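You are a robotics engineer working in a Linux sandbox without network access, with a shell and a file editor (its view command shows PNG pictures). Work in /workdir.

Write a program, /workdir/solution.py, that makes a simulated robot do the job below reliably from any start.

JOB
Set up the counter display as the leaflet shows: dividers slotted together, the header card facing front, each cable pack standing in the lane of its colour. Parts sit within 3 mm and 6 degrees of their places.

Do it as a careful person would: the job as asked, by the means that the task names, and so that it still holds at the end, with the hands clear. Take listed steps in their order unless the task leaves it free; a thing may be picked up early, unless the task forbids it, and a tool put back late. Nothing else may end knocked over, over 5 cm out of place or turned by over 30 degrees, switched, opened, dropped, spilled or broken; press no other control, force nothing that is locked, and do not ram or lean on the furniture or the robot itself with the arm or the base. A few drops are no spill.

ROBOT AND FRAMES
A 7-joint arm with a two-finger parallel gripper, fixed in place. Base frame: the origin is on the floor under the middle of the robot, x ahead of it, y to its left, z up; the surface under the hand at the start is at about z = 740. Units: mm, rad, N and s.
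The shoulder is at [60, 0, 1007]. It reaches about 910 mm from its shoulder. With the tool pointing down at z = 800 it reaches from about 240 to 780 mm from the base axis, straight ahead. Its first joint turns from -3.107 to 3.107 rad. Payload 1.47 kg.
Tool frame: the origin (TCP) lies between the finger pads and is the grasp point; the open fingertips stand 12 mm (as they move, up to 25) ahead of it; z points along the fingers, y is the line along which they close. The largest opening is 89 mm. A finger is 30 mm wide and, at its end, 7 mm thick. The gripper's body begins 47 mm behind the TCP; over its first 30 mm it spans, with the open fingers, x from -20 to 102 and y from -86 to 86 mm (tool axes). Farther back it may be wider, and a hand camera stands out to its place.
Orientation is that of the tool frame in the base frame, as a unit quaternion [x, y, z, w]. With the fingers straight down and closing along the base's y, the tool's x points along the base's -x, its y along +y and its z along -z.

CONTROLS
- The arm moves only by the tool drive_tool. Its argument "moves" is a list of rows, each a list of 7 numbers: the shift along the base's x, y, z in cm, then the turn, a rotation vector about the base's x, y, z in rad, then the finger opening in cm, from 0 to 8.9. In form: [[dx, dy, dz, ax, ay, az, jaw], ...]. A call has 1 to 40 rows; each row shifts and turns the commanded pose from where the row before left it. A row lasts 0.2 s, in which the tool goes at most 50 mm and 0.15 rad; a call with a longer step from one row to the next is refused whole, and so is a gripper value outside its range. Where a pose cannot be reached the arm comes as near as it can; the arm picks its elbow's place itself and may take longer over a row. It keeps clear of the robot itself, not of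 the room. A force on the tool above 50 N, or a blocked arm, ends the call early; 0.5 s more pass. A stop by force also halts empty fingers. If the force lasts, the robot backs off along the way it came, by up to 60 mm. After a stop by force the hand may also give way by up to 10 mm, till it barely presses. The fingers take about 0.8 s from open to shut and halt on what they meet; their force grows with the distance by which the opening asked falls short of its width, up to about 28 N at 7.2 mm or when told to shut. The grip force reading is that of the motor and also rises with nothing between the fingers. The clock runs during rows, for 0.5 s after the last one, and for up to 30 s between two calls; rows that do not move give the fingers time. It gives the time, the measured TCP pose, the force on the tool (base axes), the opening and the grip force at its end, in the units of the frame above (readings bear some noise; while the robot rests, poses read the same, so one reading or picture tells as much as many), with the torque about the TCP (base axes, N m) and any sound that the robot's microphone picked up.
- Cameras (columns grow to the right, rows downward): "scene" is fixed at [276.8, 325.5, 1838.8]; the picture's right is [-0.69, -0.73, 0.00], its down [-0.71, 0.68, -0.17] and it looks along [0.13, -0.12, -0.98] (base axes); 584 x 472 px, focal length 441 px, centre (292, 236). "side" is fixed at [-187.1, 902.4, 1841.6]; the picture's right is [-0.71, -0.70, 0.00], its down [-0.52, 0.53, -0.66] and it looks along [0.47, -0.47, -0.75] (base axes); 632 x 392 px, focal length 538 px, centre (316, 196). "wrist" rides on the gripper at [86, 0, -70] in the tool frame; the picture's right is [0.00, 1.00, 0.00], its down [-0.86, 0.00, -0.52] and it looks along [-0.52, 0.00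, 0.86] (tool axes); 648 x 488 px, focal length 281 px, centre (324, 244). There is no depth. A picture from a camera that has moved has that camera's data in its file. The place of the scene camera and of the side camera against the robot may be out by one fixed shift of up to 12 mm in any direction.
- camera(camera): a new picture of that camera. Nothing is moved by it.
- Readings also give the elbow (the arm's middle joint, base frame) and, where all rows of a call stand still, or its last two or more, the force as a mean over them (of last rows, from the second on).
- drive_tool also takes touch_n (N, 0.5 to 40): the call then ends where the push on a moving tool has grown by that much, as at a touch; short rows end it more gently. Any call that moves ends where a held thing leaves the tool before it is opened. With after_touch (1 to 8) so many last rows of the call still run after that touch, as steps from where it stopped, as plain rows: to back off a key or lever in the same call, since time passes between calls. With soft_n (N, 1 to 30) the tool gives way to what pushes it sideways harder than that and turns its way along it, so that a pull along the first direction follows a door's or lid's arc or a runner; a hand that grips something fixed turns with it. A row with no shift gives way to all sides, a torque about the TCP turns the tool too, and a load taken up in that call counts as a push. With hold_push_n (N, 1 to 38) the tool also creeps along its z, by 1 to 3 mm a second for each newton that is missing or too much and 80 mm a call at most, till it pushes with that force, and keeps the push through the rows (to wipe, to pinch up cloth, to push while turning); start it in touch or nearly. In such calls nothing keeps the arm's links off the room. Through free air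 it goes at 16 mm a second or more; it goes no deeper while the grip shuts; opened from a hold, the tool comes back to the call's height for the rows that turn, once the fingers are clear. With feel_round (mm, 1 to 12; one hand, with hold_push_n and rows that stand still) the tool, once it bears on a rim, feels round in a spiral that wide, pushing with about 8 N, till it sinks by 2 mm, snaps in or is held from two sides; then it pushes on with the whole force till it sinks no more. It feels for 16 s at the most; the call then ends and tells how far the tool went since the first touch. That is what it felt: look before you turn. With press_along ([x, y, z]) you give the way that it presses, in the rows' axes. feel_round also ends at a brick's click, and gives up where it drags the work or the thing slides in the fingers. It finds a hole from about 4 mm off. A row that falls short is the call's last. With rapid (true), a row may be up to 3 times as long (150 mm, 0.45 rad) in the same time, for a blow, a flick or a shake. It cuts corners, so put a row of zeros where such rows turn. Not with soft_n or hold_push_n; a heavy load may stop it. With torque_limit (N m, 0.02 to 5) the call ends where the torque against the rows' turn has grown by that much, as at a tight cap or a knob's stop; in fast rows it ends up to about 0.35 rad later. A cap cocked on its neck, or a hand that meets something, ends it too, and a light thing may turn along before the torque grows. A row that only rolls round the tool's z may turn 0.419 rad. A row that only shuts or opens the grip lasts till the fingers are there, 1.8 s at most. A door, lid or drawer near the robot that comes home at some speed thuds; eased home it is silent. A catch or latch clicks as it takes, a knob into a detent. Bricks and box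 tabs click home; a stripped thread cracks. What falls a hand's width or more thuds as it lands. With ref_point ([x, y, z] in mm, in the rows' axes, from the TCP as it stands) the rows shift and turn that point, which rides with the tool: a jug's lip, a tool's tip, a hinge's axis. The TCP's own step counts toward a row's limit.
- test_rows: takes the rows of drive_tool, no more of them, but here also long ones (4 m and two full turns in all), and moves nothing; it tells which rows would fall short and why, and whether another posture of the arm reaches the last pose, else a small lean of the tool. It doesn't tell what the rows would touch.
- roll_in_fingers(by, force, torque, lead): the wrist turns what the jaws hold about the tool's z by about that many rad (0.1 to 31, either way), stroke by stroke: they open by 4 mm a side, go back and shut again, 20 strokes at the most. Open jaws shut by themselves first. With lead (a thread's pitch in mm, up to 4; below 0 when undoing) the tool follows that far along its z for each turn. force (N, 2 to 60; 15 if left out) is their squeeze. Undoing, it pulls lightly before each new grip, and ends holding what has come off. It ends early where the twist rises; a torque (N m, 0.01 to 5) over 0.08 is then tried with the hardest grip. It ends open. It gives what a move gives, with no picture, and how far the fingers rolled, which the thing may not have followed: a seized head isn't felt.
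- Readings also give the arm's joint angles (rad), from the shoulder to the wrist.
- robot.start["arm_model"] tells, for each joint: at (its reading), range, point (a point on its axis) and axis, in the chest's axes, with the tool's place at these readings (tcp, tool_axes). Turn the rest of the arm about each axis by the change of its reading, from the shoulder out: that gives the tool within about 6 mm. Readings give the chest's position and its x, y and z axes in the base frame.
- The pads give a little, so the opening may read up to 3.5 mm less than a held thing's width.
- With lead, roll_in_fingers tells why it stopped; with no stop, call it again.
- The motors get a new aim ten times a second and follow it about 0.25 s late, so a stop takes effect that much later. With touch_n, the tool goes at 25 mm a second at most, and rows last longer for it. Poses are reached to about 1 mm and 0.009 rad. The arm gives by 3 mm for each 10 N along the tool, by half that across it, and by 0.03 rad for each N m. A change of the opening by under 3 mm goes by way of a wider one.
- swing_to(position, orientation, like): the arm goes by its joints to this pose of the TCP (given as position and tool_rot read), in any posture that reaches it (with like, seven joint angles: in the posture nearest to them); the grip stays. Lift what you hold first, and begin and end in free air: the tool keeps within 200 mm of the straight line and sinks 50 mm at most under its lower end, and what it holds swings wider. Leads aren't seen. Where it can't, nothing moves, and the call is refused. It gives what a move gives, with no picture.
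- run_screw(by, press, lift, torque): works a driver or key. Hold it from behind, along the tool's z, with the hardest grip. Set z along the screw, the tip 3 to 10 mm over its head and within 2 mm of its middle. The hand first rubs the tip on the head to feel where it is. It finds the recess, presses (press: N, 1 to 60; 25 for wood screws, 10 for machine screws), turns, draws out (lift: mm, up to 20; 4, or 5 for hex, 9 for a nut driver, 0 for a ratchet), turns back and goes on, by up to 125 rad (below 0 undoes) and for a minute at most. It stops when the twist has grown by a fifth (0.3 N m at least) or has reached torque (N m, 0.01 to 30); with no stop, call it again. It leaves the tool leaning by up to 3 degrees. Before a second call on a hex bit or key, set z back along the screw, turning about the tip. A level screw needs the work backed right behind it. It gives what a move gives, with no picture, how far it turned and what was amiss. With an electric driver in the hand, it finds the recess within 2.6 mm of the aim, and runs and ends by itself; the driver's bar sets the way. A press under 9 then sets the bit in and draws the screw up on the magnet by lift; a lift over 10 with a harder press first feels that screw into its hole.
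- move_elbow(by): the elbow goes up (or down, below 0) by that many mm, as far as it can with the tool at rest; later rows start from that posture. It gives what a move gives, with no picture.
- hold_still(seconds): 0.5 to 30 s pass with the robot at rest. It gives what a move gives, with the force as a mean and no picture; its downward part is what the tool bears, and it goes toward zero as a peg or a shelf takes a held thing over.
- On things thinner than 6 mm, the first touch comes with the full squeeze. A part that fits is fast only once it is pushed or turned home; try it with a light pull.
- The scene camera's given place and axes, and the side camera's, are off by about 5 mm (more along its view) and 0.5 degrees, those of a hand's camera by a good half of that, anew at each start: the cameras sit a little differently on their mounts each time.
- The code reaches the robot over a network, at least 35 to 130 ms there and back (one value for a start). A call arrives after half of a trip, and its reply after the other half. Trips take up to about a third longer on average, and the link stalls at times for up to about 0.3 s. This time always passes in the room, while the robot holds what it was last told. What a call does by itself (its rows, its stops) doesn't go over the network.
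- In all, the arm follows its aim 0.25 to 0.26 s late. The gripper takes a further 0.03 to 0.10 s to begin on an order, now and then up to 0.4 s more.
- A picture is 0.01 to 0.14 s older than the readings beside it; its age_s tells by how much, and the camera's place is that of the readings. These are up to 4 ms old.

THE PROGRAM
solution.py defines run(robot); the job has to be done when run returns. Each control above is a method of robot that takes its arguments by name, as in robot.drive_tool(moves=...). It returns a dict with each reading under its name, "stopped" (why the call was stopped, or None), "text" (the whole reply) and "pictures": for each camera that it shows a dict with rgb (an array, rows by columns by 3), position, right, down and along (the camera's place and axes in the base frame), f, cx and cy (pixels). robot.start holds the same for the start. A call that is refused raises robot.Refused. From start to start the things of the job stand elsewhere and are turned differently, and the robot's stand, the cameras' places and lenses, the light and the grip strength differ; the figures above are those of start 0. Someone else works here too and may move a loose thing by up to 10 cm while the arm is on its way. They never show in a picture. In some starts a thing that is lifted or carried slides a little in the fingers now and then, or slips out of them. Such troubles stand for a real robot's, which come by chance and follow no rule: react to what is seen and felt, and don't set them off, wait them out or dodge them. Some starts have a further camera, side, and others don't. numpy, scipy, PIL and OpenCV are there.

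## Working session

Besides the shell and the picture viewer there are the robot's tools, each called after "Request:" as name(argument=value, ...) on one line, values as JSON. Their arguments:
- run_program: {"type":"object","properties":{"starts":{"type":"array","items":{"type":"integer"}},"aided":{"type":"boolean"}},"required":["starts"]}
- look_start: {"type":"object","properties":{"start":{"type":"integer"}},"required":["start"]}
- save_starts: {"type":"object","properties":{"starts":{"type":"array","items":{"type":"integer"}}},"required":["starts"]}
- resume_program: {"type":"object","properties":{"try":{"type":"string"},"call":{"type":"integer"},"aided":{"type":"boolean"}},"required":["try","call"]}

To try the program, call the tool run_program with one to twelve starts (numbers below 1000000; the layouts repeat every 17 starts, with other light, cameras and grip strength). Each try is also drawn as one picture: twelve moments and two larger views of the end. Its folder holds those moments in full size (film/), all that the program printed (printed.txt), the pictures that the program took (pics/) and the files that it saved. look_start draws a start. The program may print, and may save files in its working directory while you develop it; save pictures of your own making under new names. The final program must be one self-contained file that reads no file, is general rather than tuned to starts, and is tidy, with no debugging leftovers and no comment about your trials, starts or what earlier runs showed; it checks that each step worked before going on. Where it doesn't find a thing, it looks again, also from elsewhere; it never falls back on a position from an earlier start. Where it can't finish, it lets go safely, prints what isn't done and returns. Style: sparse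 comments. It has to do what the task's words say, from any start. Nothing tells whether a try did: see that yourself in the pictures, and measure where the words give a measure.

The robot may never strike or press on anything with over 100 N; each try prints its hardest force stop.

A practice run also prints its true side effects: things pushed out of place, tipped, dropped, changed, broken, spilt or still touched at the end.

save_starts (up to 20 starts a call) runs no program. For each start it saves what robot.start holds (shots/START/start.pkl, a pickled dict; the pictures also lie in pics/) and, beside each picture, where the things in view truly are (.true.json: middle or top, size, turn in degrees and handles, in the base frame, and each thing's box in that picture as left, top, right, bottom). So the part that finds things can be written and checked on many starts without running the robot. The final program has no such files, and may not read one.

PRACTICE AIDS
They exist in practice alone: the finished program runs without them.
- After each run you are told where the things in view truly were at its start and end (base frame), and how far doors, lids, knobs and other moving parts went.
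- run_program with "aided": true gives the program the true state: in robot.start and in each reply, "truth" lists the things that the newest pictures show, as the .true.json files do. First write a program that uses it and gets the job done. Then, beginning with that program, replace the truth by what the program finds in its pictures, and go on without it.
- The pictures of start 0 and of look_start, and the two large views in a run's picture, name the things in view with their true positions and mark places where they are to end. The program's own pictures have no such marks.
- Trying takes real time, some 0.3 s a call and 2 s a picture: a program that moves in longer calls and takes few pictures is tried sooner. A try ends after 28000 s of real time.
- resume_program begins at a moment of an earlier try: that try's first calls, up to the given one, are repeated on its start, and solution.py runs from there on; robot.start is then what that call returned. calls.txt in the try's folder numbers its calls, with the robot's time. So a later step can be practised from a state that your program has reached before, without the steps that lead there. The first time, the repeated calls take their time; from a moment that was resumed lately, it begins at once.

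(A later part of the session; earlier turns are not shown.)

```bash
cd /workdir && cat dev/p3_sight.py
```

```text
# Sight: colour masks find a thing, then its model's outline is fitted to the picture.

TABLE_COLOUR = np.array([120.0, 114.0, 95.0])
HUES = {"red": (-16, 9), "orange": (11, 31), "yellow": (40, 60), "green": (64, 105), "blue": (200, 240)}
CONTRASTS = {"dark": (-0.5, -0.5, 0.87), "white": (0, 0, 0.6), "green": (-0.5, 1, -0.57), "red": (0.6, -0.63, 0),
             "orange": (0.6, -0.2, -0.52), "yellow": (0.35, 0.35, -0.86), "blue": (-0.55, 0, 0.7),
             "wood": (0.9, -0.3, -0.5)}
CELL = 2.5
MAP = np.array([[CELL, 0, -400], [0, CELL, -850], [0, 0, 1]])
MAP_SIZE = (600, 800)
CELLS = np.dstack(np.meshgrid(*(np.arange(n) * CELL + MAP[k, 2] for k, n in enumerate(MAP_SIZE)), TABLE))


class Lens:
    """The wrist camera's place on the hand, as given and as measured, and its colour cast."""

    def __init__(self, picture, tool):
        axes = np.transpose([picture[name] for name in ("right", "down", "along")])
        self.given = inv(tool) @ frame(picture["position"], Rotation.from_matrix(axes).as_rotvec())
        self.mount = self.given
        self.balance = np.ones(3)

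    def aimed(self, target, heading, tilt, distance):
        """The tool pose that looks at a point."""
        T = hand((0, 0, 0), heading, tilt)
        return shifted(T, target - apply(T @ self.mount, (0, 0, distance)))

    def set_balance(self, views):
        ground = np.array([polar(r, a, TABLE) for r in range(380, 700, 15) for a in np.arange(-0.3, 1.2, 0.03)])
        seen = []
        for view in views:
            uv = view.pixels(ground)
            uv = uv[view.read(view.free, uv)].round().astype(int)
            seen.append(view.raw[uv[:, 1], uv[:, 0]])
        self.balance = TABLE_COLOUR / np.median(np.vstack(seen), axis=0)


class View:
    """A wrist picture with the tool pose at which it was taken."""

    def __init__(self, picture, tool, opening, lens):
        self.raw, self.tool, self.opening, self.lens = picture["rgb"], tool, opening, lens
        self.f, self.centre = picture["f"], np.array([picture["cx"], picture["cy"]]) - 0.5
        self.refresh()

    def refresh(self):
        """Marks the pixels that the hand does not cover."""
        free = np.ones(self.raw.shape[:2], np.uint8)
        for box in finger_boxes(self.opening):
            self.cover(free, apply(self.tool, corners(box)), 0)
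        if self.opening > 8:
            free = cv2.erode(free, np.ones((1, 19 if self.opening > 70 else 7), np.uint8))
        free[:2] = free[int(self.pixels((0, 0, -36), self.lens.mount)[1]):] = free[:, :2] = free[:, -2:] = 0
        self.free, self.masks, self.contrasts = free > 0, {}, {}

    @property
    def camera(self):
        return self.tool @ self.lens.mount

    def pixels(self, points, camera=None):
        local = apply(inv(self.camera if camera is None else camera), points)
        return self.f * local[..., :2] / np.maximum(local[..., 2:], 1.0) + self.centre

    def of_map(self, level):
        """The homography from the map, at some height above the table, to the picture."""
        K = np.array([[self.f, 0, self.centre[0]], [0, self.f, self.centre[1]], [0, 0, 1]])
        return K @ (inv(self.camera) @ frame((0, 0, TABLE + level)))[:3, [0, 1, 3]] @ MAP

    def cover(self, image, points, value):
        cv2.fillConvexPoly(image, cv2.convexHull(self.pixels(points).round().astype(np.int32)), value)

    def rays(self, uv):
        """Directions whose unit is the depth along the camera's axis."""
        flat = (uv - self.centre) / self.f
        return np.concatenate([flat, np.ones_like(flat[..., :1])], -1) @ self.camera[:3, :3].T

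    @staticmethod
    def read(image, uv):
        return map_coordinates(image, [uv[..., 1], uv[..., 0]], order=int(image.dtype != bool))

    def contrast(self, paint):
        if paint not in self.contrasts:
            self.contrasts[paint] = (self.raw @ (self.lens.balance * CONTRASTS[paint])).astype(np.float32)
        return self.contrasts[paint]

    def mask(self, paint):
        if paint not in self.masks:
            rgb = cv2.GaussianBlur((self.raw * self.lens.balance).astype(np.float32), (0, 0), 0.6)
            hue, saturation, value = cv2.split(cv2.cvtColor(rgb, cv2.COLOR_RGB2HSV))
            warmth = -rgb @ np.array(CONTRASTS["dark"], np.float32)
            if paint == "dark":
                mask = (warmth < 0.08 * value + 3) & (saturation * value < 0.3 * value + 8) & (value < 175)
            elif paint == "white":
                mask = (warmth < 0.21 * value) & (saturation < 0.2) & (value > np.where(warmth > 0.05 * value, 85, 165))
            elif paint == "table":
                mask = (hue > 36) & (hue < 62) & (saturation > 0.15) & (saturation < 0.34)
            elif paint == "wood":
                mask = (hue > 27) & (hue < 41.5) & (saturation > 0.24) & (saturation < 0.45)
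            else:
                low, high = HUES[paint]
                mask = ((hue - low) % 360 < high - low) & (saturation > (0.3 if paint == "blue" else 0.4)) & (value > 25)
            self.masks[paint] = mask
        return self.masks[paint]


@dataclass
class Edges:
    """Model points matched to pixels, their edges' directions, and those of all points tried."""
    points: np.ndarray
    uv: np.ndarray
    normal: np.ndarray
    ways: np.ndarray
    tried: np.ndarray


def outline(view, thing, pose, others, reach):
    """Which model points lie on a thing's visible outline, with their pixels and outward normals."""
    kind, eye = thing.kind, view.camera[:3, 3]
    world = apply(pose, kind.points)
    uv = view.pixels(world)
    along = view.pixels(apply(pose, kind.points + kind.ways)) - uv
    scale = np.linalg.norm(along, axis=1, keepdims=True) + 1e-9
    normal = along[:, ::-1] * (1, -1) / scale
    ahead, behind = (np.isfinite(first_hit(kind.skin, pose, eye, view.rays(uv + side * normal)))
                     for side in (0.25, -0.25))
    normal[ahead] *= -1
    keep = (ahead != behind) & (scale[:, 0] > 0.15) & (kind.face is None or apply(inv(pose), eye)[1] < -25)
    keep &= (kind.points[:, 2] > kind.clear_above) | (pose[2, 2] < 0.95)
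    probes = uv[:, None] + normal[:, None] * np.array([-2.0, 0.0, 2.0, reach / 2 + 1])[:, None]
    keep &= view.read(view.free, probes).all(1)
    keep = np.flatnonzero(keep)
    depth = apply(inv(view.camera), world)[:, 2:]
    for other in others:
        if other is not thing and len(keep) and (kind, other.kind) != (LABEL, STAND):
            hit = first_hit(other.kind.boxes, other.pose, eye, view.rays(probes[keep]))
            hidden = hit < (np.inf if other.paint == thing.paint else depth[keep])
            keep = keep[~hidden.any(1)]
    return keep, uv[keep], normal[keep]


def match(view, thing, pose, others, reach):
    """Where the picture's edges lie beside the outline."""
    tried, uv, normal = outline(view, thing, pose, others, reach)
    steps = np.arange(-reach - 2.5, reach + 2.6, 0.5)
    line = uv[:, None] + normal[:, None] * steps[:, None]
    image, tangent = view.contrast(thing.paint), normal[:, None, ::-1] * (1, -1)
    profile = np.mean([view.read(image, line + side * tangent) for side in (-1, 0, 1)], axis=0)
    fall = profile[:, 2:-6] - profile[:, 6:-2]
    inside, free = view.read(view.mask(thing.paint), line), view.read(view.free, line)
    valid = (inside[:, :-8] | inside[:, 2:-6]) & free[:, :-8] & free[:, 8:]
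    if thing.paint != "white":
        valid &= ~inside[:, 8:]
    steps = steps[4:-4]
    peak = (fall[:, 1:-1] >= fall[:, :-2]) & (fall[:, 1:-1] > fall[:, 2:]) & valid[:, 1:-1]
    score = np.where(peak, fall[:, 1:-1] * np.exp(-(steps[1:-1] / reach) ** 2), 0)
    best, rows = score.argmax(1) + 1, np.arange(len(uv))
    a, b, c = (fall[rows, best + k] for k in (-1, 0, 1))
    found = (score[rows, best - 1] > 0) & (b > 6)
    offset = steps[best] + 0.25 * (a - c) / np.minimum(a - 2 * b + c, -1e-6)
    return Edges(thing.kind.points[tried[found]], (uv + offset[:, None] * normal)[found], normal[found],
                 thing.kind.ways[tried[found]], thing.kind.ways[tried])


def match_all(view, thing, pose, others, reach):
    """The same for a thing together with the labels and dividers that ride on it."""
    parts = []
    for member in (thing, *(rider for rider in thing.riders if rider.kind in (LABEL, LONG, SHORT))):
        offset = inv(thing.pose) @ member.pose
        edges = match(view, member, pose @ offset, others, reach)
        turn = np.abs(offset[:3, :3]).round().T
        parts.append((apply(offset, edges.points), edges.uv, edges.normal, edges.ways @ turn, edges.tried @ turn))
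    return Edges(*map(np.concatenate, zip(*parts)))


def misfit(view, edges, pose, camera=None):
    return ((view.pixels(apply(pose, edges.points), camera) - edges.uv) * edges.normal).sum(1)


def solve(errors, x, scale):
    """Robust least squares on outline errors; the unknowns are in units of their expected size."""
    for _ in range(4):
        parts = errors(x)
        now = np.concatenate(parts)
        trust = np.concatenate([np.full(len(part), min(1.0, 60 / (len(part) + 1))) for part in parts])
        weight = trust / (scale ** 2 + now ** 2)
        slopes = np.array([(np.concatenate(errors(x + 1e-3 * unit)) - now) / 1e-3 for unit in np.eye(len(x))])
        x = x - np.linalg.solve((slopes * weight) @ slopes.T + np.eye(len(x)), slopes @ (weight * now) + x)
    return x


def fit(views, thing, others, slack, reaches=(8, 4, 2, 2)):
    """A thing's pose from its outline, and the share of the outline that agrees.

    `slack` is how far each of its three shifts and turns may be from the pose it has.
    """
    pivot = thing.kind.pivot

    def posed(x):
        return thing.pose @ pivot @ frame(*(x * slack).reshape(2, 3)) @ inv(pivot)

    def errors(x):
        pose = posed(x)
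        return [misfit(view, edges, pose) for view, edges in zip(views, found)]

    x, slack = np.zeros(6), np.array(slack, float)
    views = [view for view in views if view.read(view.free, view.pixels(thing.hull)).any()] or views[:1]
    for reach in reaches:
        found = [match_all(view, thing, posed(x), others, reach) for view in views]
        x = solve(errors, x, reach / 4)
    agree = sum(edges.ways[np.abs(error) < 1.2].sum(0) for edges, error in zip(found, errors(x)))
    tried = sum(edges.tried.sum(0) for edges in found)
    each_way = [3 * a / b for a, b in zip(agree[:2], tried[:2]) if b >= 25 and thing.kind is STAND]
    return posed(x), min([agree.sum() / max(tried.sum(), 20), *each_way])


def fit_from(views, thing, others, slack, starts):
    """The best of the fits that begin at several poses."""
    others = [other for other in others if other is not thing]
    fits = [fit(views, Thing(thing.kind, thing.paint, pose), others, slack) for pose in starts]
    return max(fits, key=lambda result: result[1])


def calibrate(lens, views, stand):
    """Finds the camera's true place on the hand from views of the stand at several headings."""
    slack = np.concatenate([[5, 5, 0.7, 0.002, 0.002, 0.05], [3] * 3 + [0.006] * 3,
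                            ([0.5] * 3 + [0.001] * 3) * len(views)])
    start = stand.pose

    def frames(x):
        return [frame(*part) for part in (x * slack).reshape(-1, 2, 3)]

    def errors(x):
        moved, mount, *noise = frames(x)
        return [misfit(view, edges, start @ moved, view.tool @ off @ lens.given @ mount)
                for view, edges, off in zip(views, found, noise)]

    x = np.zeros(len(slack))
    for reach in (12, 6, 3, 2):
        found = [match_all(view, stand, stand.pose, [], reach) for view in views]
        x = solve(errors, x, reach / 4)
        moved, mount = frames(x)[:2]
        stand.move(start @ moved)
        lens.mount = lens.given @ mount
        for view in views:
            view.refresh()


LEVELS = {STAND: (4, 40), RACK: (12, 24), CARD: (45, 70, 95, 173), PACK: (12, 45, 78)}


def footprints(views, kind, paint):
    """Map of the table: how surely something of this paint and height stands on each cell."""
    votes, total = np.zeros((2, *MAP_SIZE[::-1]), np.float32)
    for view in views:
        hiding = [view.mask(colour) for colour in (["white"] if kind is RACK else HUES) if colour != paint]
        known = (view.free & ~np.any(hiding, axis=0)).astype(np.float32)
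        layers = np.dstack([view.mask(paint) * known + 1 - known, known, np.ones_like(known)])
        warped = [cv2.warpPerspective(layers, np.linalg.inv(view.of_map(level)), MAP_SIZE) for level in LEVELS[kind]]
        weight = np.mean(warped, axis=0)[..., 1] * np.min(warped, axis=0)[..., 2]
        if kind is CARD:
            votes, total = np.maximum(votes, np.min(warped, axis=0)[..., 0] * weight), np.float32(1)
        else:
            votes, total = votes + np.min(warped, axis=0)[..., 0] * weight, total + weight
    return votes / np.maximum(total, 0.9)


def peaks(ground, kind, others, count):
    """Poses within the arm's reach at which a kind's ground plan suits a map, with their scores, best first."""
    length, width = kind.size[0] / 2, max(kind.size[1] / 2, 2.5)
    span = np.arange(-int((length + width + 14) / CELL), int((length + width + 14) / CELL) + 1) * CELL
    u, v = np.meshgrid(span, span)
    best, yaws = np.full((2, *ground.shape), -1, np.float32)
    for yaw in np.arange(0, np.pi, min(0.2, max(5, width / 8) / length)):
        a, b = np.abs(u * np.cos(yaw) + v * np.sin(yaw)) - length, np.abs(v * np.cos(yaw) - u * np.sin(yaw)) - width
        core, sides, ends = (a < 0) & (b < 0), (a < 0) & (b > 4) & (b < 12), (b < 0) & (a > 3) & (a < 14)
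        kernel = core / core.sum() - 0.6 * sides / sides.sum() - 0.4 * ends / ends.sum()
        score = cv2.filter2D(ground.astype(np.float32), -1, kernel.astype(np.float32))
        yaws[score > best] = yaw
        best = np.maximum(best, score)

    def rule_out(pose, size, along, across):
        local = np.abs(apply(inv(pose), CELLS))
        best[(local[..., 0] < size[0] / 2 + along) & (local[..., 1] < size[1] / 2 + across)] = -1

    best[np.abs(radius(CELLS.T).T - 530) > (500 if kind is LEAFLET else 370)] = -1
    for other in others:
        rule_out(other.pose, other.kind.size, 10, 10)
    found = []
    while len(found) < count and best.max() > 0.12:
        at = np.unravel_index(best.argmax(), best.shape)
        found.append((float(best[at]), upright(*CELLS[at][:2], TABLE + kind.foot, yaws[at])))
        rule_out(found[-1][1], kind.size, 0.6 * length, 0.6 * width + 12)
    return found


def sightings(views, kind, paint, others):
    """Rough poses of upright things of one kind, with scores; dividers are expected along the rack's grooves."""
    if kind in (LONG, SHORT):
        spots = grid(np.linspace(-70, 70, 11) if kind is SHORT else [0], GROOVES[RACK], [0])
        return [(0.35, rack.pose @ frame(spot)) for rack in others if rack.kind is RACK for spot in spots]
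    return peaks(footprints(views, kind, paint), kind, others, 4)


ON_TABLE = (6, 6, 0, 0, 0, 0.1)


def search(views, kind, paint, others):
    """The things of one kind that some views show apart from the others, with scores, surest first."""
    fitted, found = [], []
    for score, pose in sightings(views, kind, paint, others):
        if all(other.gap(pose[None, :3, 3] + 30 * UP) > 0 or other.kind in GROOVES for other in others):
            starts = [pose, pose @ HALF_TURN] if kind is CARD else [pose]
            pose, share = fit_from(views, Thing(kind, paint, pose), others, ON_TABLE, starts)
            fitted.append((score if kind is STAND else score * share, Thing(kind, paint, pose)))
    for score, thing in sorted(fitted, key=lambda item: -item[0]):
        if all(other.gap(thing.hull) > 3 for _, other in found):
            found.append((score, thing))
    return found


def read_labels(views, pose):
    """The colours of the four labels on a stand's front wall, and how clear the faintest is."""
    patch = grid(range(-20, 21, 4), [FRONT], range(16, 36, 4))
    shares = np.zeros((len(LANES), len(COLOURS)))
    for view in views:
        if apply(inv(pose), view.camera[:3, 3])[1] < -80:
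            uv = view.pixels(apply(pose, patch + np.outer(LANES, (1, 0, 0))[:, None]))
            shares += np.transpose([view.read(view.mask(colour) & view.free, uv).mean(1) for colour in COLOURS])
    lanes, colours = linear_sum_assignment(-shares)
    return [COLOURS[k] for k in colours], shares[lanes, colours].min()


def bare_table(views, things):
    """Map of the table top, apart from where unknown things stand on it."""
    def disc(size):
        return cv2.getStructuringElement(cv2.MORPH_ELLIPSE, (size, size))

    bare = np.any([view.read(view.mask("table") & view.free, view.pixels(CELLS)) for view in views], axis=0)
    for thing in things:
        bare |= (np.abs(apply(inv(thing.pose), CELLS)[..., :2]) < np.array(thing.kind.size[:2]) / 2 + 12).all(-1)
    bare = cv2.morphologyEx(cv2.medianBlur(bare.astype(np.uint8), 9), cv2.MORPH_OPEN, disc(17))
    regions = cv2.connectedComponents(cv2.morphologyEx(bare, cv2.MORPH_CLOSE, disc(25)))[1]
    return regions == np.bincount(regions[regions > 0]).argmax()


def leaflets(table, things):
    """The leaflet, if there is a patch of its size in the table's map; it leans away from the robot."""
    rim = cv2.convexHull(CELLS[table][:, :2].astype(np.float32))
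    return [Thing(LEAFLET, "white", max(pose, pose @ HALF_TURN, key=lambda T: T[:3, 1] @ (T[:3, 3] - SHOULDER)))
            for score, pose in peaks(~table, LEAFLET, things, 3)
            if score > 0.38 and cv2.pointPolygonTest(rim, pose[:2, 3], True) > -30]


def table_points(table, spacing, room):
    """A grid of points on the table that keep some room to its edges."""
    inside = CELL * cv2.distanceTransform(table.astype(np.uint8), cv2.DIST_L2, 3) > room
    return CELLS[::spacing, ::spacing][inside[::spacing, ::spacing]]


def measure(views, thing, others):
    """Fits a thing that should be near the pose it has; one with a level face stays level."""
    upward = np.abs(thing.pose[2, :3])
    slack = np.array([3, 3, 3, 0.03, 0.03, 0.03])
    if upward.max() > np.cos(rad(4)):
        slack = np.concatenate([4 - 3.7 * upward.round(), 0.06 * upward.round()])
        if thing.kind.foot and upward[1] < 0.5:
            slack[3:] += 0.015 * (1 - upward.round()) * (1, 0, 1)
    return fit(views, thing, others, slack)


def settled(kind, pose):
    """The pose with a face lying on the table, a floor or a rack if it is nearly that; else the pose itself."""
    axis = pose[:3, np.abs(pose[2, :3]).argmax()]
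    middle = pose @ kind.pivot
    level = frame(middle[:3, 3], np.cross(axis * np.sign(axis[2]), UP)) @ frame(-middle[:3, 3]) @ pose
    low = kind.lowest(level) - TABLE
    level = shifted(level, min((0, FLOOR, 24, 40), key=lambda height: abs(height - low)) * UP - low * UP)
    return level if np.abs(apply(level - pose, kind.hull)[:, 2]).max() < 3 else pose


def clues(view, thing, others, table):
    """How far each pixel is from paint of the thing that nothing else explains, and where it may be hidden."""
    hidden, explained = np.zeros((2, *view.free.shape), np.uint8)
    for other in others:
        alike = other.paint == thing.paint or (thing.paint == "white" and other.paint in HUES)
        for box in other.kind.boxes:
            view.cover(explained if alike else hidden, apply(other.pose, corners(box)), 1)
    explained = cv2.dilate(explained, np.ones((5, 5), np.uint8)) > 0
    if thing.paint == "white":
        inland = cv2.erode(table.astype(np.uint8), np.ones((7, 7), np.uint8))
        explained |= cv2.warpPerspective(inland, view.of_map(0), view.free.shape[::-1]) == 0
    own = cv2.morphologyEx(view.mask(thing.paint).astype(np.uint8), cv2.MORPH_CLOSE, np.ones((7, 7), np.uint8))
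    distance = cv2.distanceTransform((~((own > 0) & view.free & ~explained)).astype(np.uint8), cv2.DIST_L2, 3)
    return distance, (hidden > 0) | explained | np.any([view.mask(colour) for colour in HUES], axis=0)


def locate(views, thing, others, table, within=np.inf):
    """Finds a part in any attitude, within some distance of where it was; gives its pose and how sure that is."""
    kind, chance = thing.kind, np.random.default_rng(0)
    seen = [(view, *clues(view, thing, others, table)) for view in views]
    probes = kind.points[chance.choice(len(kind.points), 60, replace=False)] - kind.pivot[:3, 3]

    def support(points, blur):
        total = count = 0
        for view, distance, hidden in seen:
            uv = np.clip(view.pixels(points), 0, np.array(hidden.shape[::-1]) - 1).round().astype(int)
            at = uv[..., 1], uv[..., 0]
            total = total + view.free[at] * np.maximum(1 - distance[at] / blur, hidden[at] - 1.0)
            count = count + view.free[at]
        return total / np.maximum(count, 2.5)

    def anneal(middles):
        turns = Rotation.from_quat(chance.normal(size=(len(middles), 4)))
        for spread in np.geomspace(1, 0.05, 16):
            points = middles[:, None] + probes @ turns.as_matrix().transpose(0, 2, 1)
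            lift = np.maximum(TABLE - points[..., 2].min(1), 0)[:, None] * UP
            best = np.resize(np.argsort(-support(points + lift[:, None], 1.5 + 10 * spread).mean(1))[:25], 300)
            noise = spread * chance.normal(size=(2, 300, 3)) * chance.random((300, 1))
            noise[:, :25] = 0
            middles = (middles + lift)[best] + 12 * noise[0]
            turns = Rotation.from_rotvec(20 / kind.size[0] * noise[1]) * turns[best]
        return frame(middles[0], turns[0].as_rotvec()) @ inv(kind.pivot)

    def judged(pose):
        pose, share = fit(views, replace(thing, pose=pose), others, (6, 6, 6, 0.2, 0.2, 0.2), (10, 6, 3, 2, 2))
        return np.sqrt(share * max(support(apply(pose @ kind.pivot, probes), 2).mean(), 0)), pose

    def turned(pose, *turn):
        return pose @ kind.pivot @ frame(turn=turn) @ inv(kind.pivot)

    ground = table_points(table, 3, 0)
    ground = ground[np.linalg.norm((ground - thing.middle)[:, :2], axis=1) < within]
    voxels = (ground[:, None] + np.arange(2, 130, 9)[:, None] * UP).reshape(-1, 3)
    votes, found = support(voxels, 4), [judged(thing.pose)]
    for _ in range(5):
        likely = np.flatnonzero(votes >= 0.6 * votes.max(initial=1e-3))
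        if len(likely):
            found.append(judged(anneal(voxels[chance.choice(likely, 2500)])))
            middle = (found[-1][1] @ kind.pivot)[:3, 3]
            votes[np.linalg.norm(voxels - middle, axis=1) < kind.size[0] / 2 + 30] *= 0.7
    lengthwise = UP if kind is PACK else np.array([1.0, 0, 0])
    for turns in ([(0, np.pi / 2, 0), (0, np.pi, 0)], np.outer(rad(range(30, 181, 30)), lengthwise)):
        pose = max(found, key=lambda result: result[0])[1]
        found += [judged(turned(pose, *turn)) for turn in turns]
    score, pose = max(found, key=lambda result: result[0])
    if kind.marks is not None:
        ways = pose, turned(pose, 0, np.pi, 0)
        clear = [view for view in views if all(view.read(view.free, view.pixels(apply(T, kind.marks))).all() for T in ways)]
        pose = min(ways, key=lambda T: sum(
            view.read(view.contrast(thing.paint), view.pixels(apply(T, kind.marks))).sum() for view in clear))
    return measure(views, replace(thing, pose=settled(kind, pose)), others)[0], score
```

```bash
cd /workdir && cat dev/z_debug.py build.sh dev/replay.py dev/score.py dev/lib8.py dev/t8.py dev/calls.py; ls runs
```

```text
import pickle, time, traceback
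np.set_printoptions(precision=1, suppress=True, linewidth=200)
TR = []; LOG = []; ST = {}
DROPS = {}
def tr(*x): TR.append(f"{len(LOG)} " + ' '.join(f'{v:.2f}' if isinstance(v, float) else str(v) for v in x))
SN = {}
def snap():
    i = ST.pop('snap', 0)
    if i:
        j = ST['job']; rep = LOG[i - 1][2]
        SN[i] = dict(pic=rep['pictures']['wrist'], truth=rep.get('truth'), pose=j.arm.pose, opening=j.arm.opening, mount=j.lens.mount, given=j.lens.given, balance=j.lens.balance, things=[(t.kind.name, t.paint, j.arm.pose @ j.hold if h else t.pose.copy(), h) for t in j.things for h in [bool(j.plan) and t is j.plan.part]])
class Rec:
    def __init__(s, r): s.r, s.start, s.Refused = r, r.start, r.Refused
    def __getattr__(s, n):
        def f(**k):
            snap(); fake = False
            if n == 'swing_to' and ST.get('drop') is not None:
                a = ST['job'].arm; way = np.array(k['position']) - a.pose[:3, 3]; c = max(int(np.linalg.norm(way) / 22), 1)
                if ST['drop'] < c: n_, k = 'drive_tool', dict(moves=[[*map(float, way / c / 10), 0, 0, 0, a.jaw / 10]] * c); return getattr(s, n_)(**k)
                ST['drop'] -= c
            if n == 'drive_tool' and ST.get('drop') is not None:
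                m = k['moves']
                if ST['drop'] < len(m):
                    d = ST['drop']; w = ST['job'].arm.opening / 10 + 0.5
                    k = dict(moves=m[:d] + [[*r[:6], w] for r in m[d:d + 3]]); fake = True; ST['drop'] = None
                else: ST['drop'] -= len(m)
            try: rep = getattr(s.r, n)(**k)
            except s.r.Refused as e: LOG.append((n, k, str(e))); tr('REFUSED', str(e)[:200]); raise
            if fake:
                rep = dict(s.r.drive_tool(moves=[[0, 0, 0, 0, 0, 0, m[0][6]]])); rep['stopped'] = 'practice: the held thing left the tool'
            LOG.append((n, k, rep))
            if n == 'camera': ST['snap'] = len(LOG)
            if rep.get('truth'): ST['truth'] = rep['truth']
            if rep.get('stopped'): tr('   stop:', rep['stopped'][:60], np.array(rep['contact_force']), np.array(rep['position']))
            if 'feel_round' in k: tr('  FEEL', [l for l in rep['text'].split('\n') if 'feel' in l or 'felt' in l][:2])
            return rep
        return f
def deg6(T): t = twist(T); return np.concatenate([t[:3], np.degrees(t[3:])])
def spy(owner, name, say, before=None):
    old = owner[name] if isinstance(owner, dict) else getattr(owner, name)
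    def new(*a, **k):
        if before: before(*a, **k)
        ST['d'] = ST.get('d', 0) + (name in ('fit_from', 'search', 'locate'))
        try: r = old(*a, **k)
        finally: ST['d'] -= name in ('fit_from', 'search', 'locate')
        if not ST['d'] and say: say(r, *a, **k)
        return r
    if isinstance(owner, dict): owner[name] = new
    else: setattr(owner, name, new)
def _fit(r, views, thing, *a, **k): tr('  fit', thing, float(r[1]), deg6(inv(thing.pose) @ r[0]))
def _loc(a, goal):
    j = ST['job']; return deg6(inv(goal @ j.hold) @ a.pose @ j.hold) if j.plan else deg6(inv(goal) @ a.pose)
def _state(t):
    c = [q for q in ST.get('truth') or [] if q['name'] == str(t)]; q = min(c, key=lambda q: np.linalg.norm(q['centre'] - t.middle), default=None)
    return (t.middle, 'up', (t.pose[2, :3] * 100).round(), 'TRUE', *((q['centre'] - t.middle, q['tilt']) if q else ()))
def _tilt(T): return round(np.degrees(np.arccos(-T[2, 2])))
def _carry(j, goal):
    p = DROPS.get(j.plan.part.kind.name, 0)
    if j.plan.place.base is j.stand and ST.get('n', 0) < 4 and ST['rng'].random() < p and id(j.plan.part) not in ST:
        ST[id(j.plan.part)] = 1; ST['n'] = ST.get('n', 0) + 1; ST['drop'] = int(ST['rng'].integers(3, 22)); tr('INJECT', ST['drop'])
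G = globals()
spy(G, 'fit', _fit); spy(G, 'fit_from', _fit)
spy(G, 'search', lambda r, v, kind, paint, *a: tr('search', kind.name, paint, [(round(float(s), 2), *t.middle[:2].round().astype(int).tolist()) for s, t in r]))
spy(G, 'calibrate', lambda r, lens, v, st: tr('calib', lens.mount[:3, 3], st.pose[:3, 3], 'labels', read_labels(v[:4], st.pose)[1]))
spy(G, 'locate', lambda r, v, t, *a: tr('LOCATE', t, len(v), float(r[1]), *_state(replace(t, pose=r[0]))))
spy(G, 'choose', lambda p, pl, parts, *a: tr('PLAN', p.place.name, p.part, p.part.middle.round(), 'tilts', _tilt(p.pick), _tilt(p.drop), 'w', p.grip.width, 'to', (p.goal @ p.part.kind.pivot)[:3, 3].round(), p.goal[2, :3].round()) if p else parts and tr('NOPLAN', parts[0], len(pl), pl and pl[0].name))
spy(Arm, 'trim', lambda r, a, goal, *x: tr('  trim', _loc(a, goal)))
spy(Arm, 'feel_down', lambda r, a, goal, *x: tr('  down' if r else '  CATCH', _loc(a, goal), a.force, (a.torque * 100).round()))
spy(Job, 'grasp', lambda r, j, p: tr('  held', j.arm.opening, deg6(inv(p.pick) @ j.arm.pose)))
spy(Job, 'carry', lambda r, j, g: (ST.update(drop=None), tr('  carried', round(j.plan.part.kind.lowest(j.arm.pose @ j.hold) - TABLE))), _carry)
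spy(Job, 'release', None, lambda j: tr('  seated', deg6(inv(j.plan.goal) @ j.arm.pose @ j.hold), 'w', j.arm.opening))
spy(Job, 'review', lambda r, j, s: [tr('REVIEW', t, *_state(t)) for t in j.loose if t.checked and not t.standing])
spy(Job, 'inspect', lambda r, j, pl: [tr('INSPECT', p.name, bool(p.part), min((deg6(inv(p.pose(s) @ p.kind.pivot) @ t.pose @ p.kind.pivot) for s in p.seats()), key=lambda e: abs(e[5]))) for p, t in ST['pl']], lambda j, pl: ST.update(pl=[(p, p.part) for p in pl]))
spy(Job, '__init__', lambda r, j, *a: ST.update(job=j))
_print = print
def print(*a): tr('PRINT', *a); _print(*a)
_run = run
def run(robot):
    t0 = time.time(); ST['rng'] = np.random.default_rng(int(robot.start['pictures']['wrist']['rgb'].sum()))
    try: _run(Rec(robot))
    except BaseException: print(traceback.format_exc()[-700:])
    tr('time', time.time() - t0, time.process_time())
    open('trace.txt', 'w').write('\n'.join(TR) + '\n')
    snap(); pickle.dump((dict(robot.start), LOG, SN), open('rec.pkl', 'wb'))
#!/bin/sh
# build.sh [d [drops-dict]]
cd /workdir; cat dev/p[1-9]_*.py > solution.py
[ -n "$1" ] && cat dev/z_debug.py >> solution.py
[ -n "$2" ] && echo "DROPS.update($2)" >> solution.py
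python -c "import ast;ast.parse(open('solution.py').read())"; wc -l solution.py
"""replay(dir, upto): runs the try's own solution.py on its recorded replies; SN[call] = snapshots after each stand/part fit"""
import pickle,sys,os,copy,glob; sys.path.insert(0,'/workdir')
from mont import mont
def record(d): return pickle.load(open(glob.glob(f'/workdir/runs/{d}')[0]+'/rec.pkl','rb'))
def replay(d): return record(d)[2]
def deg6(T): t = twist(T); return np.concatenate([t[:3], np.degrees(t[3:])])
exec(open('/workdir/dev/load.py').read())
BY={k.name:k for k in globals().copy().values() if isinstance(k,Kind)}
def state(s):
    lens=Lens(s['pic'],s['pose']); lens.mount,lens.given,lens.balance=s['mount'],s['given'],s['balance']
    return View(s['pic'],s['pose'],s['opening'],lens),[Thing(BY[k],p,T) for k,p,T,h in s['things']]
def show(SN,calls,cols=2,sc=1,out='/tmp/a.png',reach=2):
    ims=[]
    for c in calls:
        v,th=state(SN[c]); ims.append(draw(v,[t for t in th if t.paint!='wood'],th,reach,sc))
    mont(ims,out,cols,1)
def near(SN,c): return max(k for k in SN if k<=c)
def crops(items,cols=2,out='/tmp/a.png',size=(320,250),sc=2):
    """items: (dir, call, (x,y))"""
    ims=[]; last=None
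    for d,c,(x,y) in items:
        if d!=last: SN=replay(d); last=d
        v,th=state(SN[near(SN,c)]); im=draw(v,[t for t in th if t.paint!='wood'],th,2,sc); ims.append(im[int(sc*y):int(sc*(y+size[1])),int(sc*x):int(sc*(x+size[0]))])
    mont(ims,out,cols,1)
def wire(v,pose,boxes,sc,im,col=(255,0,255)):
    for b in boxes:
        c=corners(b)
        for i in range(8):
            for j in range(i):
                if (c[i]!=c[j]).sum()==1:
                    p=((v.pixels(apply(pose,c[[i,j]]))+.5)*sc-.5).round().astype(int); cv2.line(im,tuple(p[0]),tuple(p[1]),col,1)
def around(v,point,size=(200,150),sc=2,wires=()):
    im=cv2.resize((255*np.clip(v.raw*v.lens.balance/255,0,1)**.8).astype(np.uint8),None,fx=sc,fy=sc,interpolation=cv2.INTER_CUBIC)
    for t in wires: wire(v,t.pose,t.kind.boxes,sc,im)
    x,y=np.clip(v.pixels(np.array(point,float))-np.array(size)/2,0,np.array([648,488])-size).astype(int)
    return im[y*sc:(y+size[1])*sc,x*sc:(x+size[0])*sc]
exec(open('/workdir/dev/replay.py').read())
def truth_rel(truth):
    st=[t for t in truth if t['name']=='display stand'][0]; S=upright(*st['centre'][:2],TABLE,rad(st['yaw'])); out=[]
    for t in truth:
        if t['name'] in KINDS and t is not st:
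            p=apply(inv(S),t['centre'])
            if abs(p[0])<130 and abs(p[1])<60:
                k=KINDS[t['name']][0]
                goal={LONG:(0,MIDLINE,30),SHORT:(round(p[0]/60)*60,MIDLINE,30),CARD:(0,CARD_SLOT,91.5),PACK:(round((p[0]-30)/60)*60+30,ROWS[int(p[1]<-4)],55)}[k]
                out.append((t['name'][:6],goal,p-goal,np.degrees(wrap(rad(t['yaw']-st['yaw']),np.pi/2)),t['tilt']))
    return out
if __name__=='__main__':
  for d in sys.argv[1:]:
    SN=replay(d); print(d)
    for n,g,e,y,t in truth_rel(SN[max(SN)]['truth']): print(' ',n,g[:2],e.round(1),round(y,1),t)
"""offline planner on a recorded layout: scene(d) -> things, table, chain"""
exec(open('/workdir/dev/surv.py').read())
def scene(d):
    c=f'/tmp/sc_{d}.pkl'
    if not os.path.exists(c):
        V,th,T=survey(d); start=record(d)[0]
        for kind,paint,count in NEEDED:
            f=[t for s,t in search(V,kind,paint,th)[:count]]; th+=f
            if kind is CARD: th.append(Thing(HOLDER,'wood',f[0].pose))
        tb=bare_table(V,th); th+=leaflets(tb,th)
        pickle.dump(([(t.kind.name,t.paint,t.pose) for t in th],tb,{k:v for k,v in start.items() if k!='pictures'}),open(c,'wb'))
    th,tb,start=pickle.load(open(c,'rb')); th=[Thing(BY[k],p,T) for k,p,T in th]; th[0].riders=th[1:5]
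    return th,tb,Chain(start,frame(start['position'],Rotation.from_quat(start['tool_rot']).as_rotvec()))
def tilt(T): return round(np.degrees(np.arccos(-T[2,2])))
def aside(part,th,table,chain):
    for i,pl in enumerate(perches(part,th,table)):
        p=choose(pl,[part],any_grips(part.kind),th,chain,[])
        if p: a=tilt(p.pick); part.pose=p.goal; return f' [aside{i} w{p.grip.width} {a}>{tilt(p.drop)}]'
exec(open('/workdir/dev/lib8.py').read())
if __name__=='__main__':
  for d in sys.argv[1:]:
    t0=time.time(); th,table,chain=scene(d); out=f"{d} {round(time.time()-t0)}s leaf{sum(t.kind is LEAFLET for t in th)}"; t0=time.time(); placed=[]
    for step in steps(th[0],COLOURS):
        todo=list(step)
        while todo:
            parts=[t for t in th if t not in placed and any(p.takes(t) for p in todo)]
            p=choose(todo,parts,top_grips(todo[0].kind),th,chain,[])
            if not p:
                r=aside(parts[0],th,table,chain); out+=r or ' FAIL'
                if not r or out.count('aside')>3: todo.pop()
                continue
            out+=f' {str(p.part)[0]}{tilt(p.pick)}/{round(cramp(p.pick))}'; p.part.pose=p.goal; placed.append(p.part); todo.remove(p.place)
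    print(out,round(time.time()-t0),flush=True)
exec(open('/workdir/dev/replay.py').read())
d,a,b=sys.argv[1],int(sys.argv[2]),int(sys.argv[3])
start,LOG,SN=record(d)
for j in range(a-1,b):
    n,k,rep=LOG[j]
    if not isinstance(rep,dict): print(j+1,n,rep); continue
    if n=='camera': continue
    m=np.array(k.get('moves',[[0]*7])); T=frame(rep['position'],Rotation.from_quat(rep['tool_rot']).as_rotvec())
    print(j+1,n[:5],len(m),(m[:,:3].sum(0)*10).round(1),m[-1,6].round(1),'t',rep['clock'],rep['position'],'z',T[:3,2].round(2),'w',rep['grip_width'],'F',rep['contact_force'],'q',np.round(rep['joint angles'],1),(rep.get('stopped') or '')[:int(sys.argv[4]) if len(sys.argv)>4 else 40],rep.get('sound') or '')
002_start9
003_start2
004_start4
005_start4
006_start23
006_start28
007_start17
007_start19
007_start20
007_start22
007_start24
007_start25
007_start26
007_start27
007_start30
007_start33
008_start17
009_start19
010_start34
010_start35
010_start37
010_start38
010_start39
010_start41
011_start19
012_start23
012_start28
012_start34
012_start37
012_start43
012_start44
012_start46
012_start49
013_start19
013_start23
013_start28
013_start33
013_start34
013_start37
013_start44
013_start49
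014_start19
014_start23
014_start33
014_start34
014_start37
014_start44
015_start40
015_start52
015_start55
015_start56
015_start58
015_start59
015_start62
015_start63
015_start64
015_start65
```

```bash
cd /workdir && python dev/score.py 015_start52 015_start55 015_start58 015_start59 015_start64 015_start65 2>&1 | tail -90
```

```text
015_start52
  long d (0, -4.0) [ 0.6 -0.1  0. ] 0.0 0
  short  (60, -4.0) [ 1.1 -0.4  0. ] 0.0 0
  short  (0, -4.0) [ 0.6 -0.1  0. ] 0.0 0
  short  (-60, -4.0) [ 1.3 -0.3  0. ] 0.0 0
  header (0, 44.3) [ 0.8 -0.8 -0.5] 0.0 0
  red ca (-90, -26.0) [ 0.4 -0.5  0. ] 0.0 0
  red ca (-90, 18.0) [ 1.2 -1.   0. ] -3.0 0
  yellow (-30, -26.0) [ 2.2 -1.4  0. ] -2.0 0
  yellow (-30, 18.0) [ 1.3 -0.5  0. ] -3.0 0
  blue c (30, 18.0) [ 0.6 -0.3  0. ] -2.0 0
  blue c (30, -26.0) [-0.2  0.3  0. ] -1.0 0
  orange (90, 18.0) [ 0.2 -1.   0. ] 0.0 0
  orange (90, -26.0) [ 1.6 -0.6  0. ] 2.0 0
015_start55
  long d (0, -4.0) [-0.2 -0.5  0. ] 0.0 0
  short  (0, -4.0) [ 1.2 -0.1  0. ] 0.0 0
  short  (-60, -4.0) [0.8 0.3 0. ] 0.0 0
  short  (60, -4.0) [ 0.2 -0.8  0. ] 0.0 0
  header (0, 44.3) [ 0.5 -0.  -0.5] 0.0 0
  red ca (-90, 18.0) [-0.2 -1.2  0. ] 4.0 0
  red ca (-90, -26.0) [ 0.7 -1.1  0. ] -2.0 0
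  yellow (-30, -26.0) [ 0.2 -0.9  0. ] 1.0 0
  yellow (-30, 18.0) [-0.6 -1.   0. ] 0.0 0
  blue c (30, -26.0) [-0.3 -0.8  0. ] 1.0 0
  blue c (30, 18.0) [-0.1  0.9  0. ] 2.0 0
  orange (90, 18.0) [-1.   0.2  0. ] 3.0 0
  orange (90, -26.0) [-0.7 -0.6  0. ] 3.0 0
015_start58
  long d (0, -4.0) [-0.8 -0.  -0. ] 0.0 0
  short  (0, -4.0) [-0.8 -0.  -0. ] 0.0 0
  short  (60, -4.0) [ 0.1  0.3 -0. ] 0.0 0
  short  (-60, -4.0) [-0.3  0.1 -0. ] 1.0 0
  header (0, 44.3) [-1.6 -0.5 -0.5] 1.0 0
  red ca (-90, -26.0) [-0.1 -1.5 -0. ] -3.0 0
  red ca (-90, 18.0) [-0.4 -1.2 -0. ] -2.0 0
  yellow (-30, 18.0) [ 0.5 -0.9 -0. ] -2.0 0
  yellow (-30, -26.0) [-1.  -0.3 -0. ] 2.0 0
  blue c (30, -26.0) [-0.3  2.2 -0. ] -1.0 0
  blue c (30, 18.0) [ 0.4 -0.2 -0. ] 0.0 0
  orange (90, 18.0) [-0.2  1.9 -0. ] 1.0 0
  orange (90, -26.0) [-0.3  0.7 -0. ] 1.0 0
015_start59
  long d (0, -4.0) [-0.1 -0.1  0. ] 0.0 0
  short  (60, -4.0) [0.1 0.4 0. ] 0.0 0
  short  (0, -4.0) [0.8 0.1 0. ] 0.0 0
  short  (-60, -4.0) [ 0.6 -0.4  0. ] 0.0 0
  header (0, 44.3) [-1.1 -0.6 -0.5] 0.0 1
  red ca (-90, -26.0) [ 0.7 -1.2  0. ] -3.0 0
  red ca (-90, 18.0) [ 0.6 -1.2  0. ] -3.0 0
  yellow (-30, -26.0) [-0.1 -0.8  0. ] 1.0 0
  yellow (-30, 18.0) [-0.2 -0.9  0. ] 1.0 0
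  blue c (30, -26.0) [0.7 1.9 0. ] 0.0 0
  blue c (30, 18.0) [-0.2  0.6  0. ] -1.0 0
  orange (90, 18.0) [0.2 0.1 0. ] 3.0 0
  orange (90, -26.0) [0.1 1.2 0. ] 3.0 0
015_start64
  long d (0, -4.0) [ 0.6 -0.1  0. ] 0.0 0
  short  (-60, -4.0) [0.  0.3 0. ] 1.0 0
  short  (0, -4.0) [-0.4 -0.5  0. ] 1.0 0
  short  (60, -4.0) [0.7 0.5 0. ] 1.0 0
  header (0, 44.3) [-0.5 -0.3 -0.5] 0.0 0
  red ca (-90, 18.0) [-0.7 -1.8  0. ] 1.0 0
  red ca (-90, -26.0) [ 1.1 -2.3  0. ] -1.0 0
  yellow (-30, -26.0) [-0.4 -0.3  0. ] 2.0 0
  yellow (-30, 18.0) [ 1.3 -0.5  0. ] 1.0 0
  blue c (30, 18.0) [ 0.6 -0.3  0. ] 0.0 0
  blue c (30, -26.0) [0.7 0.7 0. ] 0.0 0
  orange (90, 18.0) [ 1.1 -0.6  0. ] 0.0 0
  orange (90, -26.0) [ 0.3 -0.1  0. ] 2.0 0
015_start65
  long d (0, -4.0) [ 0.7 -0.1  0. ] 0.0 0
  short  (60, -4.0) [-0.1  0.8  0. ] 0.0 0
  short  (0, -4.0) [ 0.7 -0.1  0. ] 0.0 0
  short  (-60, -4.0) [-0.4  0.2  0. ] 0.0 0
  header (0, 44.3) [-0.9  0.9 -0.5] 0.0 1
  red ca (-90, 18.0) [ 0.9 -1.7  0. ] -2.0 0
  red ca (-90, -26.0) [1.  0.1 0. ] -1.0 0
  yellow (-30, -26.0) [ 0. -1.  0.] 0.0 0
  yellow (-30, 18.0) [0.2 0.1 0. ] -1.0 0
  blue c (30, 18.0) [0.4 0.9 0. ] 0.0 0
  blue c (30, -26.0) [-0.7 -0.1  0. ] 0.0 0
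  orange (90, 18.0) [ 0.5 -0.3  0. ] 0.0 0
  orange (90, -26.0) [-0.5  0.7  0. ] 0.0 0
```

```bash
cd /workdir && grep -vE "fit |trim|down|search" runs/015_start56/trace.txt | cut -c1-200 | head -70; echo; grep -vE "fit |trim|down|search" runs/015_start63/trace.txt | cut -c1-200 | head -60
```

```text
32 calib [ 87.3  -1.  -67. ] [342.4 486.4 740.2] labels 0.78
32 calib [ 86.6  -0.5 -67.2] [342.6 486.4 740. ] labels 0.75
47 PLAN long divider long divider [128. 735. 770.] tilts 20 20 w 3 to [346. 484. 770.] [-0.  0.  1.]
54   held 2.80 [-0.   0.2 -0.7  0.1 -0.1 -0.1]
60   carried 80
81    stop: stopped in row 30: the force on the tool changed by as much  [ 0.   0.7 -0.3] [344.3 482.4 797.2]
81   seated [ 0.1  0.4 -0.2 -0.  -0.1 -0.4] w 2.80
91 INSPECT long divider True [ 0.1 -0.1 -0.   0.  -0.  -0. ]
91 PLAN short divider at 60 mm short divider [135. 657. 770.] tilts 10 10 w 3 to [377. 536. 770.] [-0. -0.  1.]
98   held 2.80 [ 0.3 -0.1 -0.1  0.1 -0.1  0.2]
98 INJECT 18
103    stop: practice: the held thing left the tool [ 0.1 -0.6  0.7] [375.2 536.9 876.9]
103 PRINT Trying again: the part slipped out.
104   seated [-3.6 -5.5 75.7 -4.7  5.1 56. ] w 0.00
122 LOCATE short divider 4 0.72 [322.8 580.3 761.8] up [-1. 55. 84.] TRUE [ 0.2 -0.3  0.2] 33
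138 LOCATE short divider 4 0.86 [323.  580.1 761.5] up [-0. 56. 83.] TRUE [-0.  -0.1  0.5] 33
138 REVIEW short divider [323.  580.1 761.5] up [-0. 56. 83.] TRUE [-0.  -0.1  0.5] 33
138 PLAN short divider at 60 mm short divider [ 49. 742. 770.] tilts 20 20 w 3 to [377. 536. 770.] [-0. -0.  1.]
146   held 3.20 [-0.3 -0.3 -0.4 -0.2  0.1 -0. ]
151   carried 79
172   seated [-0.4  0.4 23.4 -0.   0.  -0.2] w 2.80
175 PLAN short divider at -60 mm short divider [162. 770. 770.] tilts 35 35 w 3 to [315. 434. 770.] [0. 0. 1.]
181   held 3.40 [ 0.1  0.3  0.7  0.  -0.   0.2]
181 INJECT 13
185    stop: practice: the held thing left the tool [-0.2 -0.1 -0.8] [271.9 640.6 877.8]
185 PRINT Trying again: the part slipped out.
186   seated [ 147.9 -154.6   79.3   -0.5    2.4   -9.1] w 0.10
204 LOCATE short divider 4 0.98 [318.3 676.9 741.5] up [ -0. 100.   0.] TRUE [-0.3 -0.9 -0.5] 90
220 LOCATE short divider 4 0.96 [318.2 676.5 741.1] up [ -0. 100.   0.] TRUE [-0.2 -0.5 -0.1] 90
220 REVIEW short divider [322.7 580.4 761.5] up [-0. 54. 84.] TRUE [ 0.3 -0.4  0.5] 33
220 REVIEW short divider [318.2 676.5 741.1] up [ -0. 100.   0.] TRUE [-0.2 -0.5 -0.1] 90
220 NOPLAN short divider 2 short divider at 0 mm
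220 NOPLAN short divider 15 aside
220 NOPLAN short divider 30 aside
220 NOPLAN short divider 54 aside
220 NOPLAN short divider 15 aside
220 PLAN aside short divider [318. 676. 741.] tilts 0 90 w 52 to [152. 641. 786.] [-1. -0.  0.]
226   held 51.70 [-0.1  0.1 -0.8  0.  -0.1  0.1]
232   carried 80
252    stop: stopped in row 12: the force on the tool changed by as much  [0.5 0.7 0.7] [138.1 626.4 834.3]
253    stop: stopped in row 2: it sank and bears again, or is held from t [ 0.3 -0.6  1.2] [134.1 625.  811.8]
253   FEEL []
253   seated [-0.4  2.7  1.6  0.4  0.  -1.5] w 51.70
271 REVIEW short divider [323.1 580.2 762.1] up [-1. 54. 84.] TRUE [-0.1 -0.2 -0.1] 33
271 REVIEW short divider [150.6 641.9 785.5] up [-100.    0.   -0.] TRUE [ 0.4 -0.9 -0.5] 90
271 NOPLAN short divider 2 short divider at 0 mm
271 NOPLAN short divider 13 aside
271 NOPLAN short divider 26 aside
271 NOPLAN short divider 57 aside
271 PLAN aside short divider [151. 642. 786.] tilts 15 75 w 3 to [ 93. 700. 770.] [0. 0. 1.]
276   held 3.00 [-0.9  0.4 -0.4  0.1  0.  -0. ]
282   carried 80
302    stop: stopped in row 28: the force on the tool changed by as much  [ 0.2 -0.6 -1. ] [125.7 666.8 786.9]
302   seated [0.1 0.6 2.7 0.1 0.2 0.3] w 3.00
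320 REVIEW short divider [323.1 580.2 762.1] up [-1. 54. 84.] TRUE [-0.1 -0.2 -0.1] 33
320 PLAN short divider at -60 mm short divider [ 92. 700. 770.] tilts 10 10 w 3 to [315. 434. 770.] [0. 0. 1.]
327   held 2.60 [ 0.3 -0.1  1.1 -0.   0.   0. ]
332   carried 80
355   CATCH [ 0.7 -1.5  6.8 -0.2  0.4 -0. ] [-3.1 -1.6  9.5] [-15.   1.  10.]
380   seated [ 0.8 -0.  22.8  0.  -0.  -0.1] w 2.90
383 NOPLAN short divider 1 short divider at 0 mm
383 NOPLAN short divider 15 aside
383 NOPLAN short divider 30 aside
383 NOPLAN short divider 57 aside
383 PRINT Trying again: the hand cannot get at the short divider.
398 LOCATE short divider 4 0.84 [313.6 586.  741.6] up [   0. -100.    0.] TRUE [ 0.4 -1.  -0.6] 90
414 LOCATE short divider 4 0.77 [314.1 585.4 742.9] up [  -2. -100.    5.] TRUE [-0.1 -0.4 -1.9] 90
414 REVIEW short divider [314.1 585.4 742.9] up [  -2. -100.    5.] TRUE [-0.1 -0.4 -1.9] 90
414 NOPLAN short divider 1 short divider at 0 mm
414 NOPLAN short divider 15 aside

31 calib [ 85.9   1.2 -74.5] [221.1 531.5 739.7] labels 0.00
31 calib [ 91.7   1.8 -73. ] [219.1 534.2 739.8] labels 0.71
31 calib [ 91.    2.2 -73.3] [219.  534.4 739.9] labels 0.69
46 PLAN long divider long divider [126. 735. 770.] tilts 20 20 w 3 to [217. 538. 770.] [ 0. -0.  1.]
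53   held 3.20 [-0.1  0.3  1.   0.1 -0.2 -0.1]
53 INJECT 11
57    stop: practice: the held thing left the tool [ 0.2  0.4 -0.4] [189.6 649.8 888.2]
57 PRINT Trying again: the part slipped out.
58   seated [ 45.  102.4  92.8  -4.    6.4  71.9] w 0.20
76 LOCATE long divider 4 0.95 [144.3 676.6 790.1] up [-14. -95.  28.] TRUE [0.7 0.4 0.9] 73
92 LOCATE long divider 4 0.91 [144.8 676.2 788.7] up [-14. -95.  28.] TRUE [0.2 0.8 2.3] 73
92 LOCATE short divider 4 0.46 [269.3 223.7 759. ] up [ -0. -47. -88.] TRUE [-135.3  433.3   11. ] 2
109 LOCATE short divider 4 0.06 [317.9 211.5 823.8] up [21. 36. 91.] TRUE [-183.9  445.5  -53.8] 2
125 LOCATE short divider 11 0.28 [224.5 266.9 777.9] up [-96. -24. -14.] TRUE [-90.5 390.1  -7.9] 2
140 LOCATE short divider 4 0.11 [206.2 252.6 755.5] up [  4. -46.  89.] TRUE [-72.2 404.4  14.5] 2
155 LOCATE short divider 18 0.30 [133.  682.5 779.3] up [ 69. -10.  72.] TRUE [  1.  -25.5  -9.3] 2
171 LOCATE short divider 4 0.39 [133.7 657.5 769.8] up [  0.   0. 100.] TRUE [ 0.3 -0.5  0.2] 2
188 LOCATE short divider 25 0.41 [133.5 656.7 769.8] up [  0.  -1. 100.] TRUE [0.5 0.3 0.2] 2
203 LOCATE short divider 4 0.41 [133.5 657.4 769.6] up [ -0.  -1. 100.] TRUE [ 0.5 -0.4  0.4] 2
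203 REVIEW long divider [144.8 676.2 788.7] up [-14. -95.  28.] TRUE [0.2 0.8 2.3] 73
203 PLAN long divider long divider [145. 676. 789.] tilts 72 25 w 3 to [217. 538. 770.] [ 0. -0.  1.]
208    stop: stopped in row 7: the force on the tool changed by as much a [-1.4  0.3  1. ] [109.7 652.5 803.9]
208 PRINT Trying again: the hand met something on its way to the long divider.
224 REVIEW long divider [147.9 680.  789.5] up [-13. -95.  27.] TRUE [ 0.1 -0.   0.5] 73
224 PLAN long divider long divider [148. 680. 790.] tilts 73 15 w 3 to [218. 538. 770.] [ 0. -0.  1.]
230    stop: stopped in row 6: the force on the tool changed by as much a [-0.2 -1.7  1.2] [104.7 654.7 804.5]
230 PRINT Trying again: the hand met something on its way to the long divider.
246 REVIEW long divider [148.7 680.8 789.6] up [-13. -95.  28.] TRUE [0.3 0.2 0.4] 73
246 PLAN long divider long divider [149. 681. 790.] tilts 72 35 w 3 to [217. 538. 770.] [ 0. -0.  1.]
251    stop: stopped in row 7: the force on the tool changed by as much a [-0.5 -1.   0.4] [110.4 648.7 805.9]
251 PRINT Trying again: the hand met something on its way to the long divider.
267 REVIEW long divider [148.9 681.4 788.7] up [-13. -95.  27.] TRUE [ 0.1 -0.4  0.3] 74
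267 PLAN long divider long divider [149. 681. 789.] tilts 73 10 w 3 to [217. 538. 770.] [ 0. -0.  1.]
272    stop: stopped in row 5: the force on the tool changed by as much a [-1.5 -1.2  0.5] [103.9 654.1 805. ]
272 PRINT Trying again: the hand met something on its way to the long divider.
288 REVIEW long divider [150.1 682.6 788.7] up [-12. -95.  27.] TRUE [-0.1 -0.6  0.3] 73
288 PLAN long divider long divider [150. 683. 789.] tilts 73 30 w 3 to [217. 538. 770.] [ 0. -0.  1.]
293    stop: stopped in row 6: the force on the tool changed by as much a [-0.4 -0.6  0.6] [110.4 649.7 802.2]
293 PRINT Trying again: the hand met something on its way to the long divider.
309 REVIEW long divider [150.8 682.7 788. ] up [-12. -95.  27.] TRUE [0.2 0.3 1. ] 74
309 PLAN long divider long divider [151. 683. 788.] tilts 73 20 w 3 to [217. 538. 770.] [ 0. -0.  1.]
313    stop: stopped in row 5: the force on the tool changed by as much a [-0.5 -1.2 -0.2] [108.3 652.7 804.4]
313 PRINT Trying again: the hand met something on its way to the long divider.
329 REVIEW long divider [151.9 683.9 788.3] up [-12. -95.  28.] TRUE [ 0.1  0.1 -0.3] 73
329 PLAN long divider long divider [152. 684. 788.] tilts 73 35 w 3 to [217. 538. 770.] [ 0. -0.  1.]
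335    stop: stopped in row 5: the force on the tool changed by as much a [-0.8 -0.8  0.9] [113.1 645.9 805. ]
335 PRINT Trying again: the hand met something on its way to the long divider.
351 REVIEW long divider [155.9 685.2 786.2] up [ -9. -93.  35.] TRUE [ 0.1 -0.2  0.8] 69
351 PLAN long divider long divider [156. 685. 786.] tilts 69 20 w 3 to [217. 538. 770.] [ 0. -0.  1.]
356    stop: stopped in row 4: the force on the tool changed by as much a [-1.5 -0.8  1.4] [109.1 654.1 809.3]
356 PRINT Trying again: the hand met something on its way to the long divider.
372 REVIEW long divider [157.2 687.3 785.9] up [ -9. -94.  34.] TRUE [ 0.8 -0.3  0.1] 69
372 PLAN long divider long divider [157. 687. 786.] tilts 71 35 w 3 to [217. 538. 770.] [ 0. -0.  1.]
377    stop: stopped in row 3: the force on the tool changed by as much a [-0.5 -1.2 -0.3] [113.3 646.8 807.9]
377 PRINT Trying again: the hand met something on its way to the long divider.
377 PRINT Stopped: a step would not work.
378 PRINT Not done: long divider; short divider at 0 mm; short divider at -60 mm; short divider at 60 mm; header card; red pack, back row; yellow pack, back row; blue pack, back row; orange pack, back
378 time 981.29 182.65
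```

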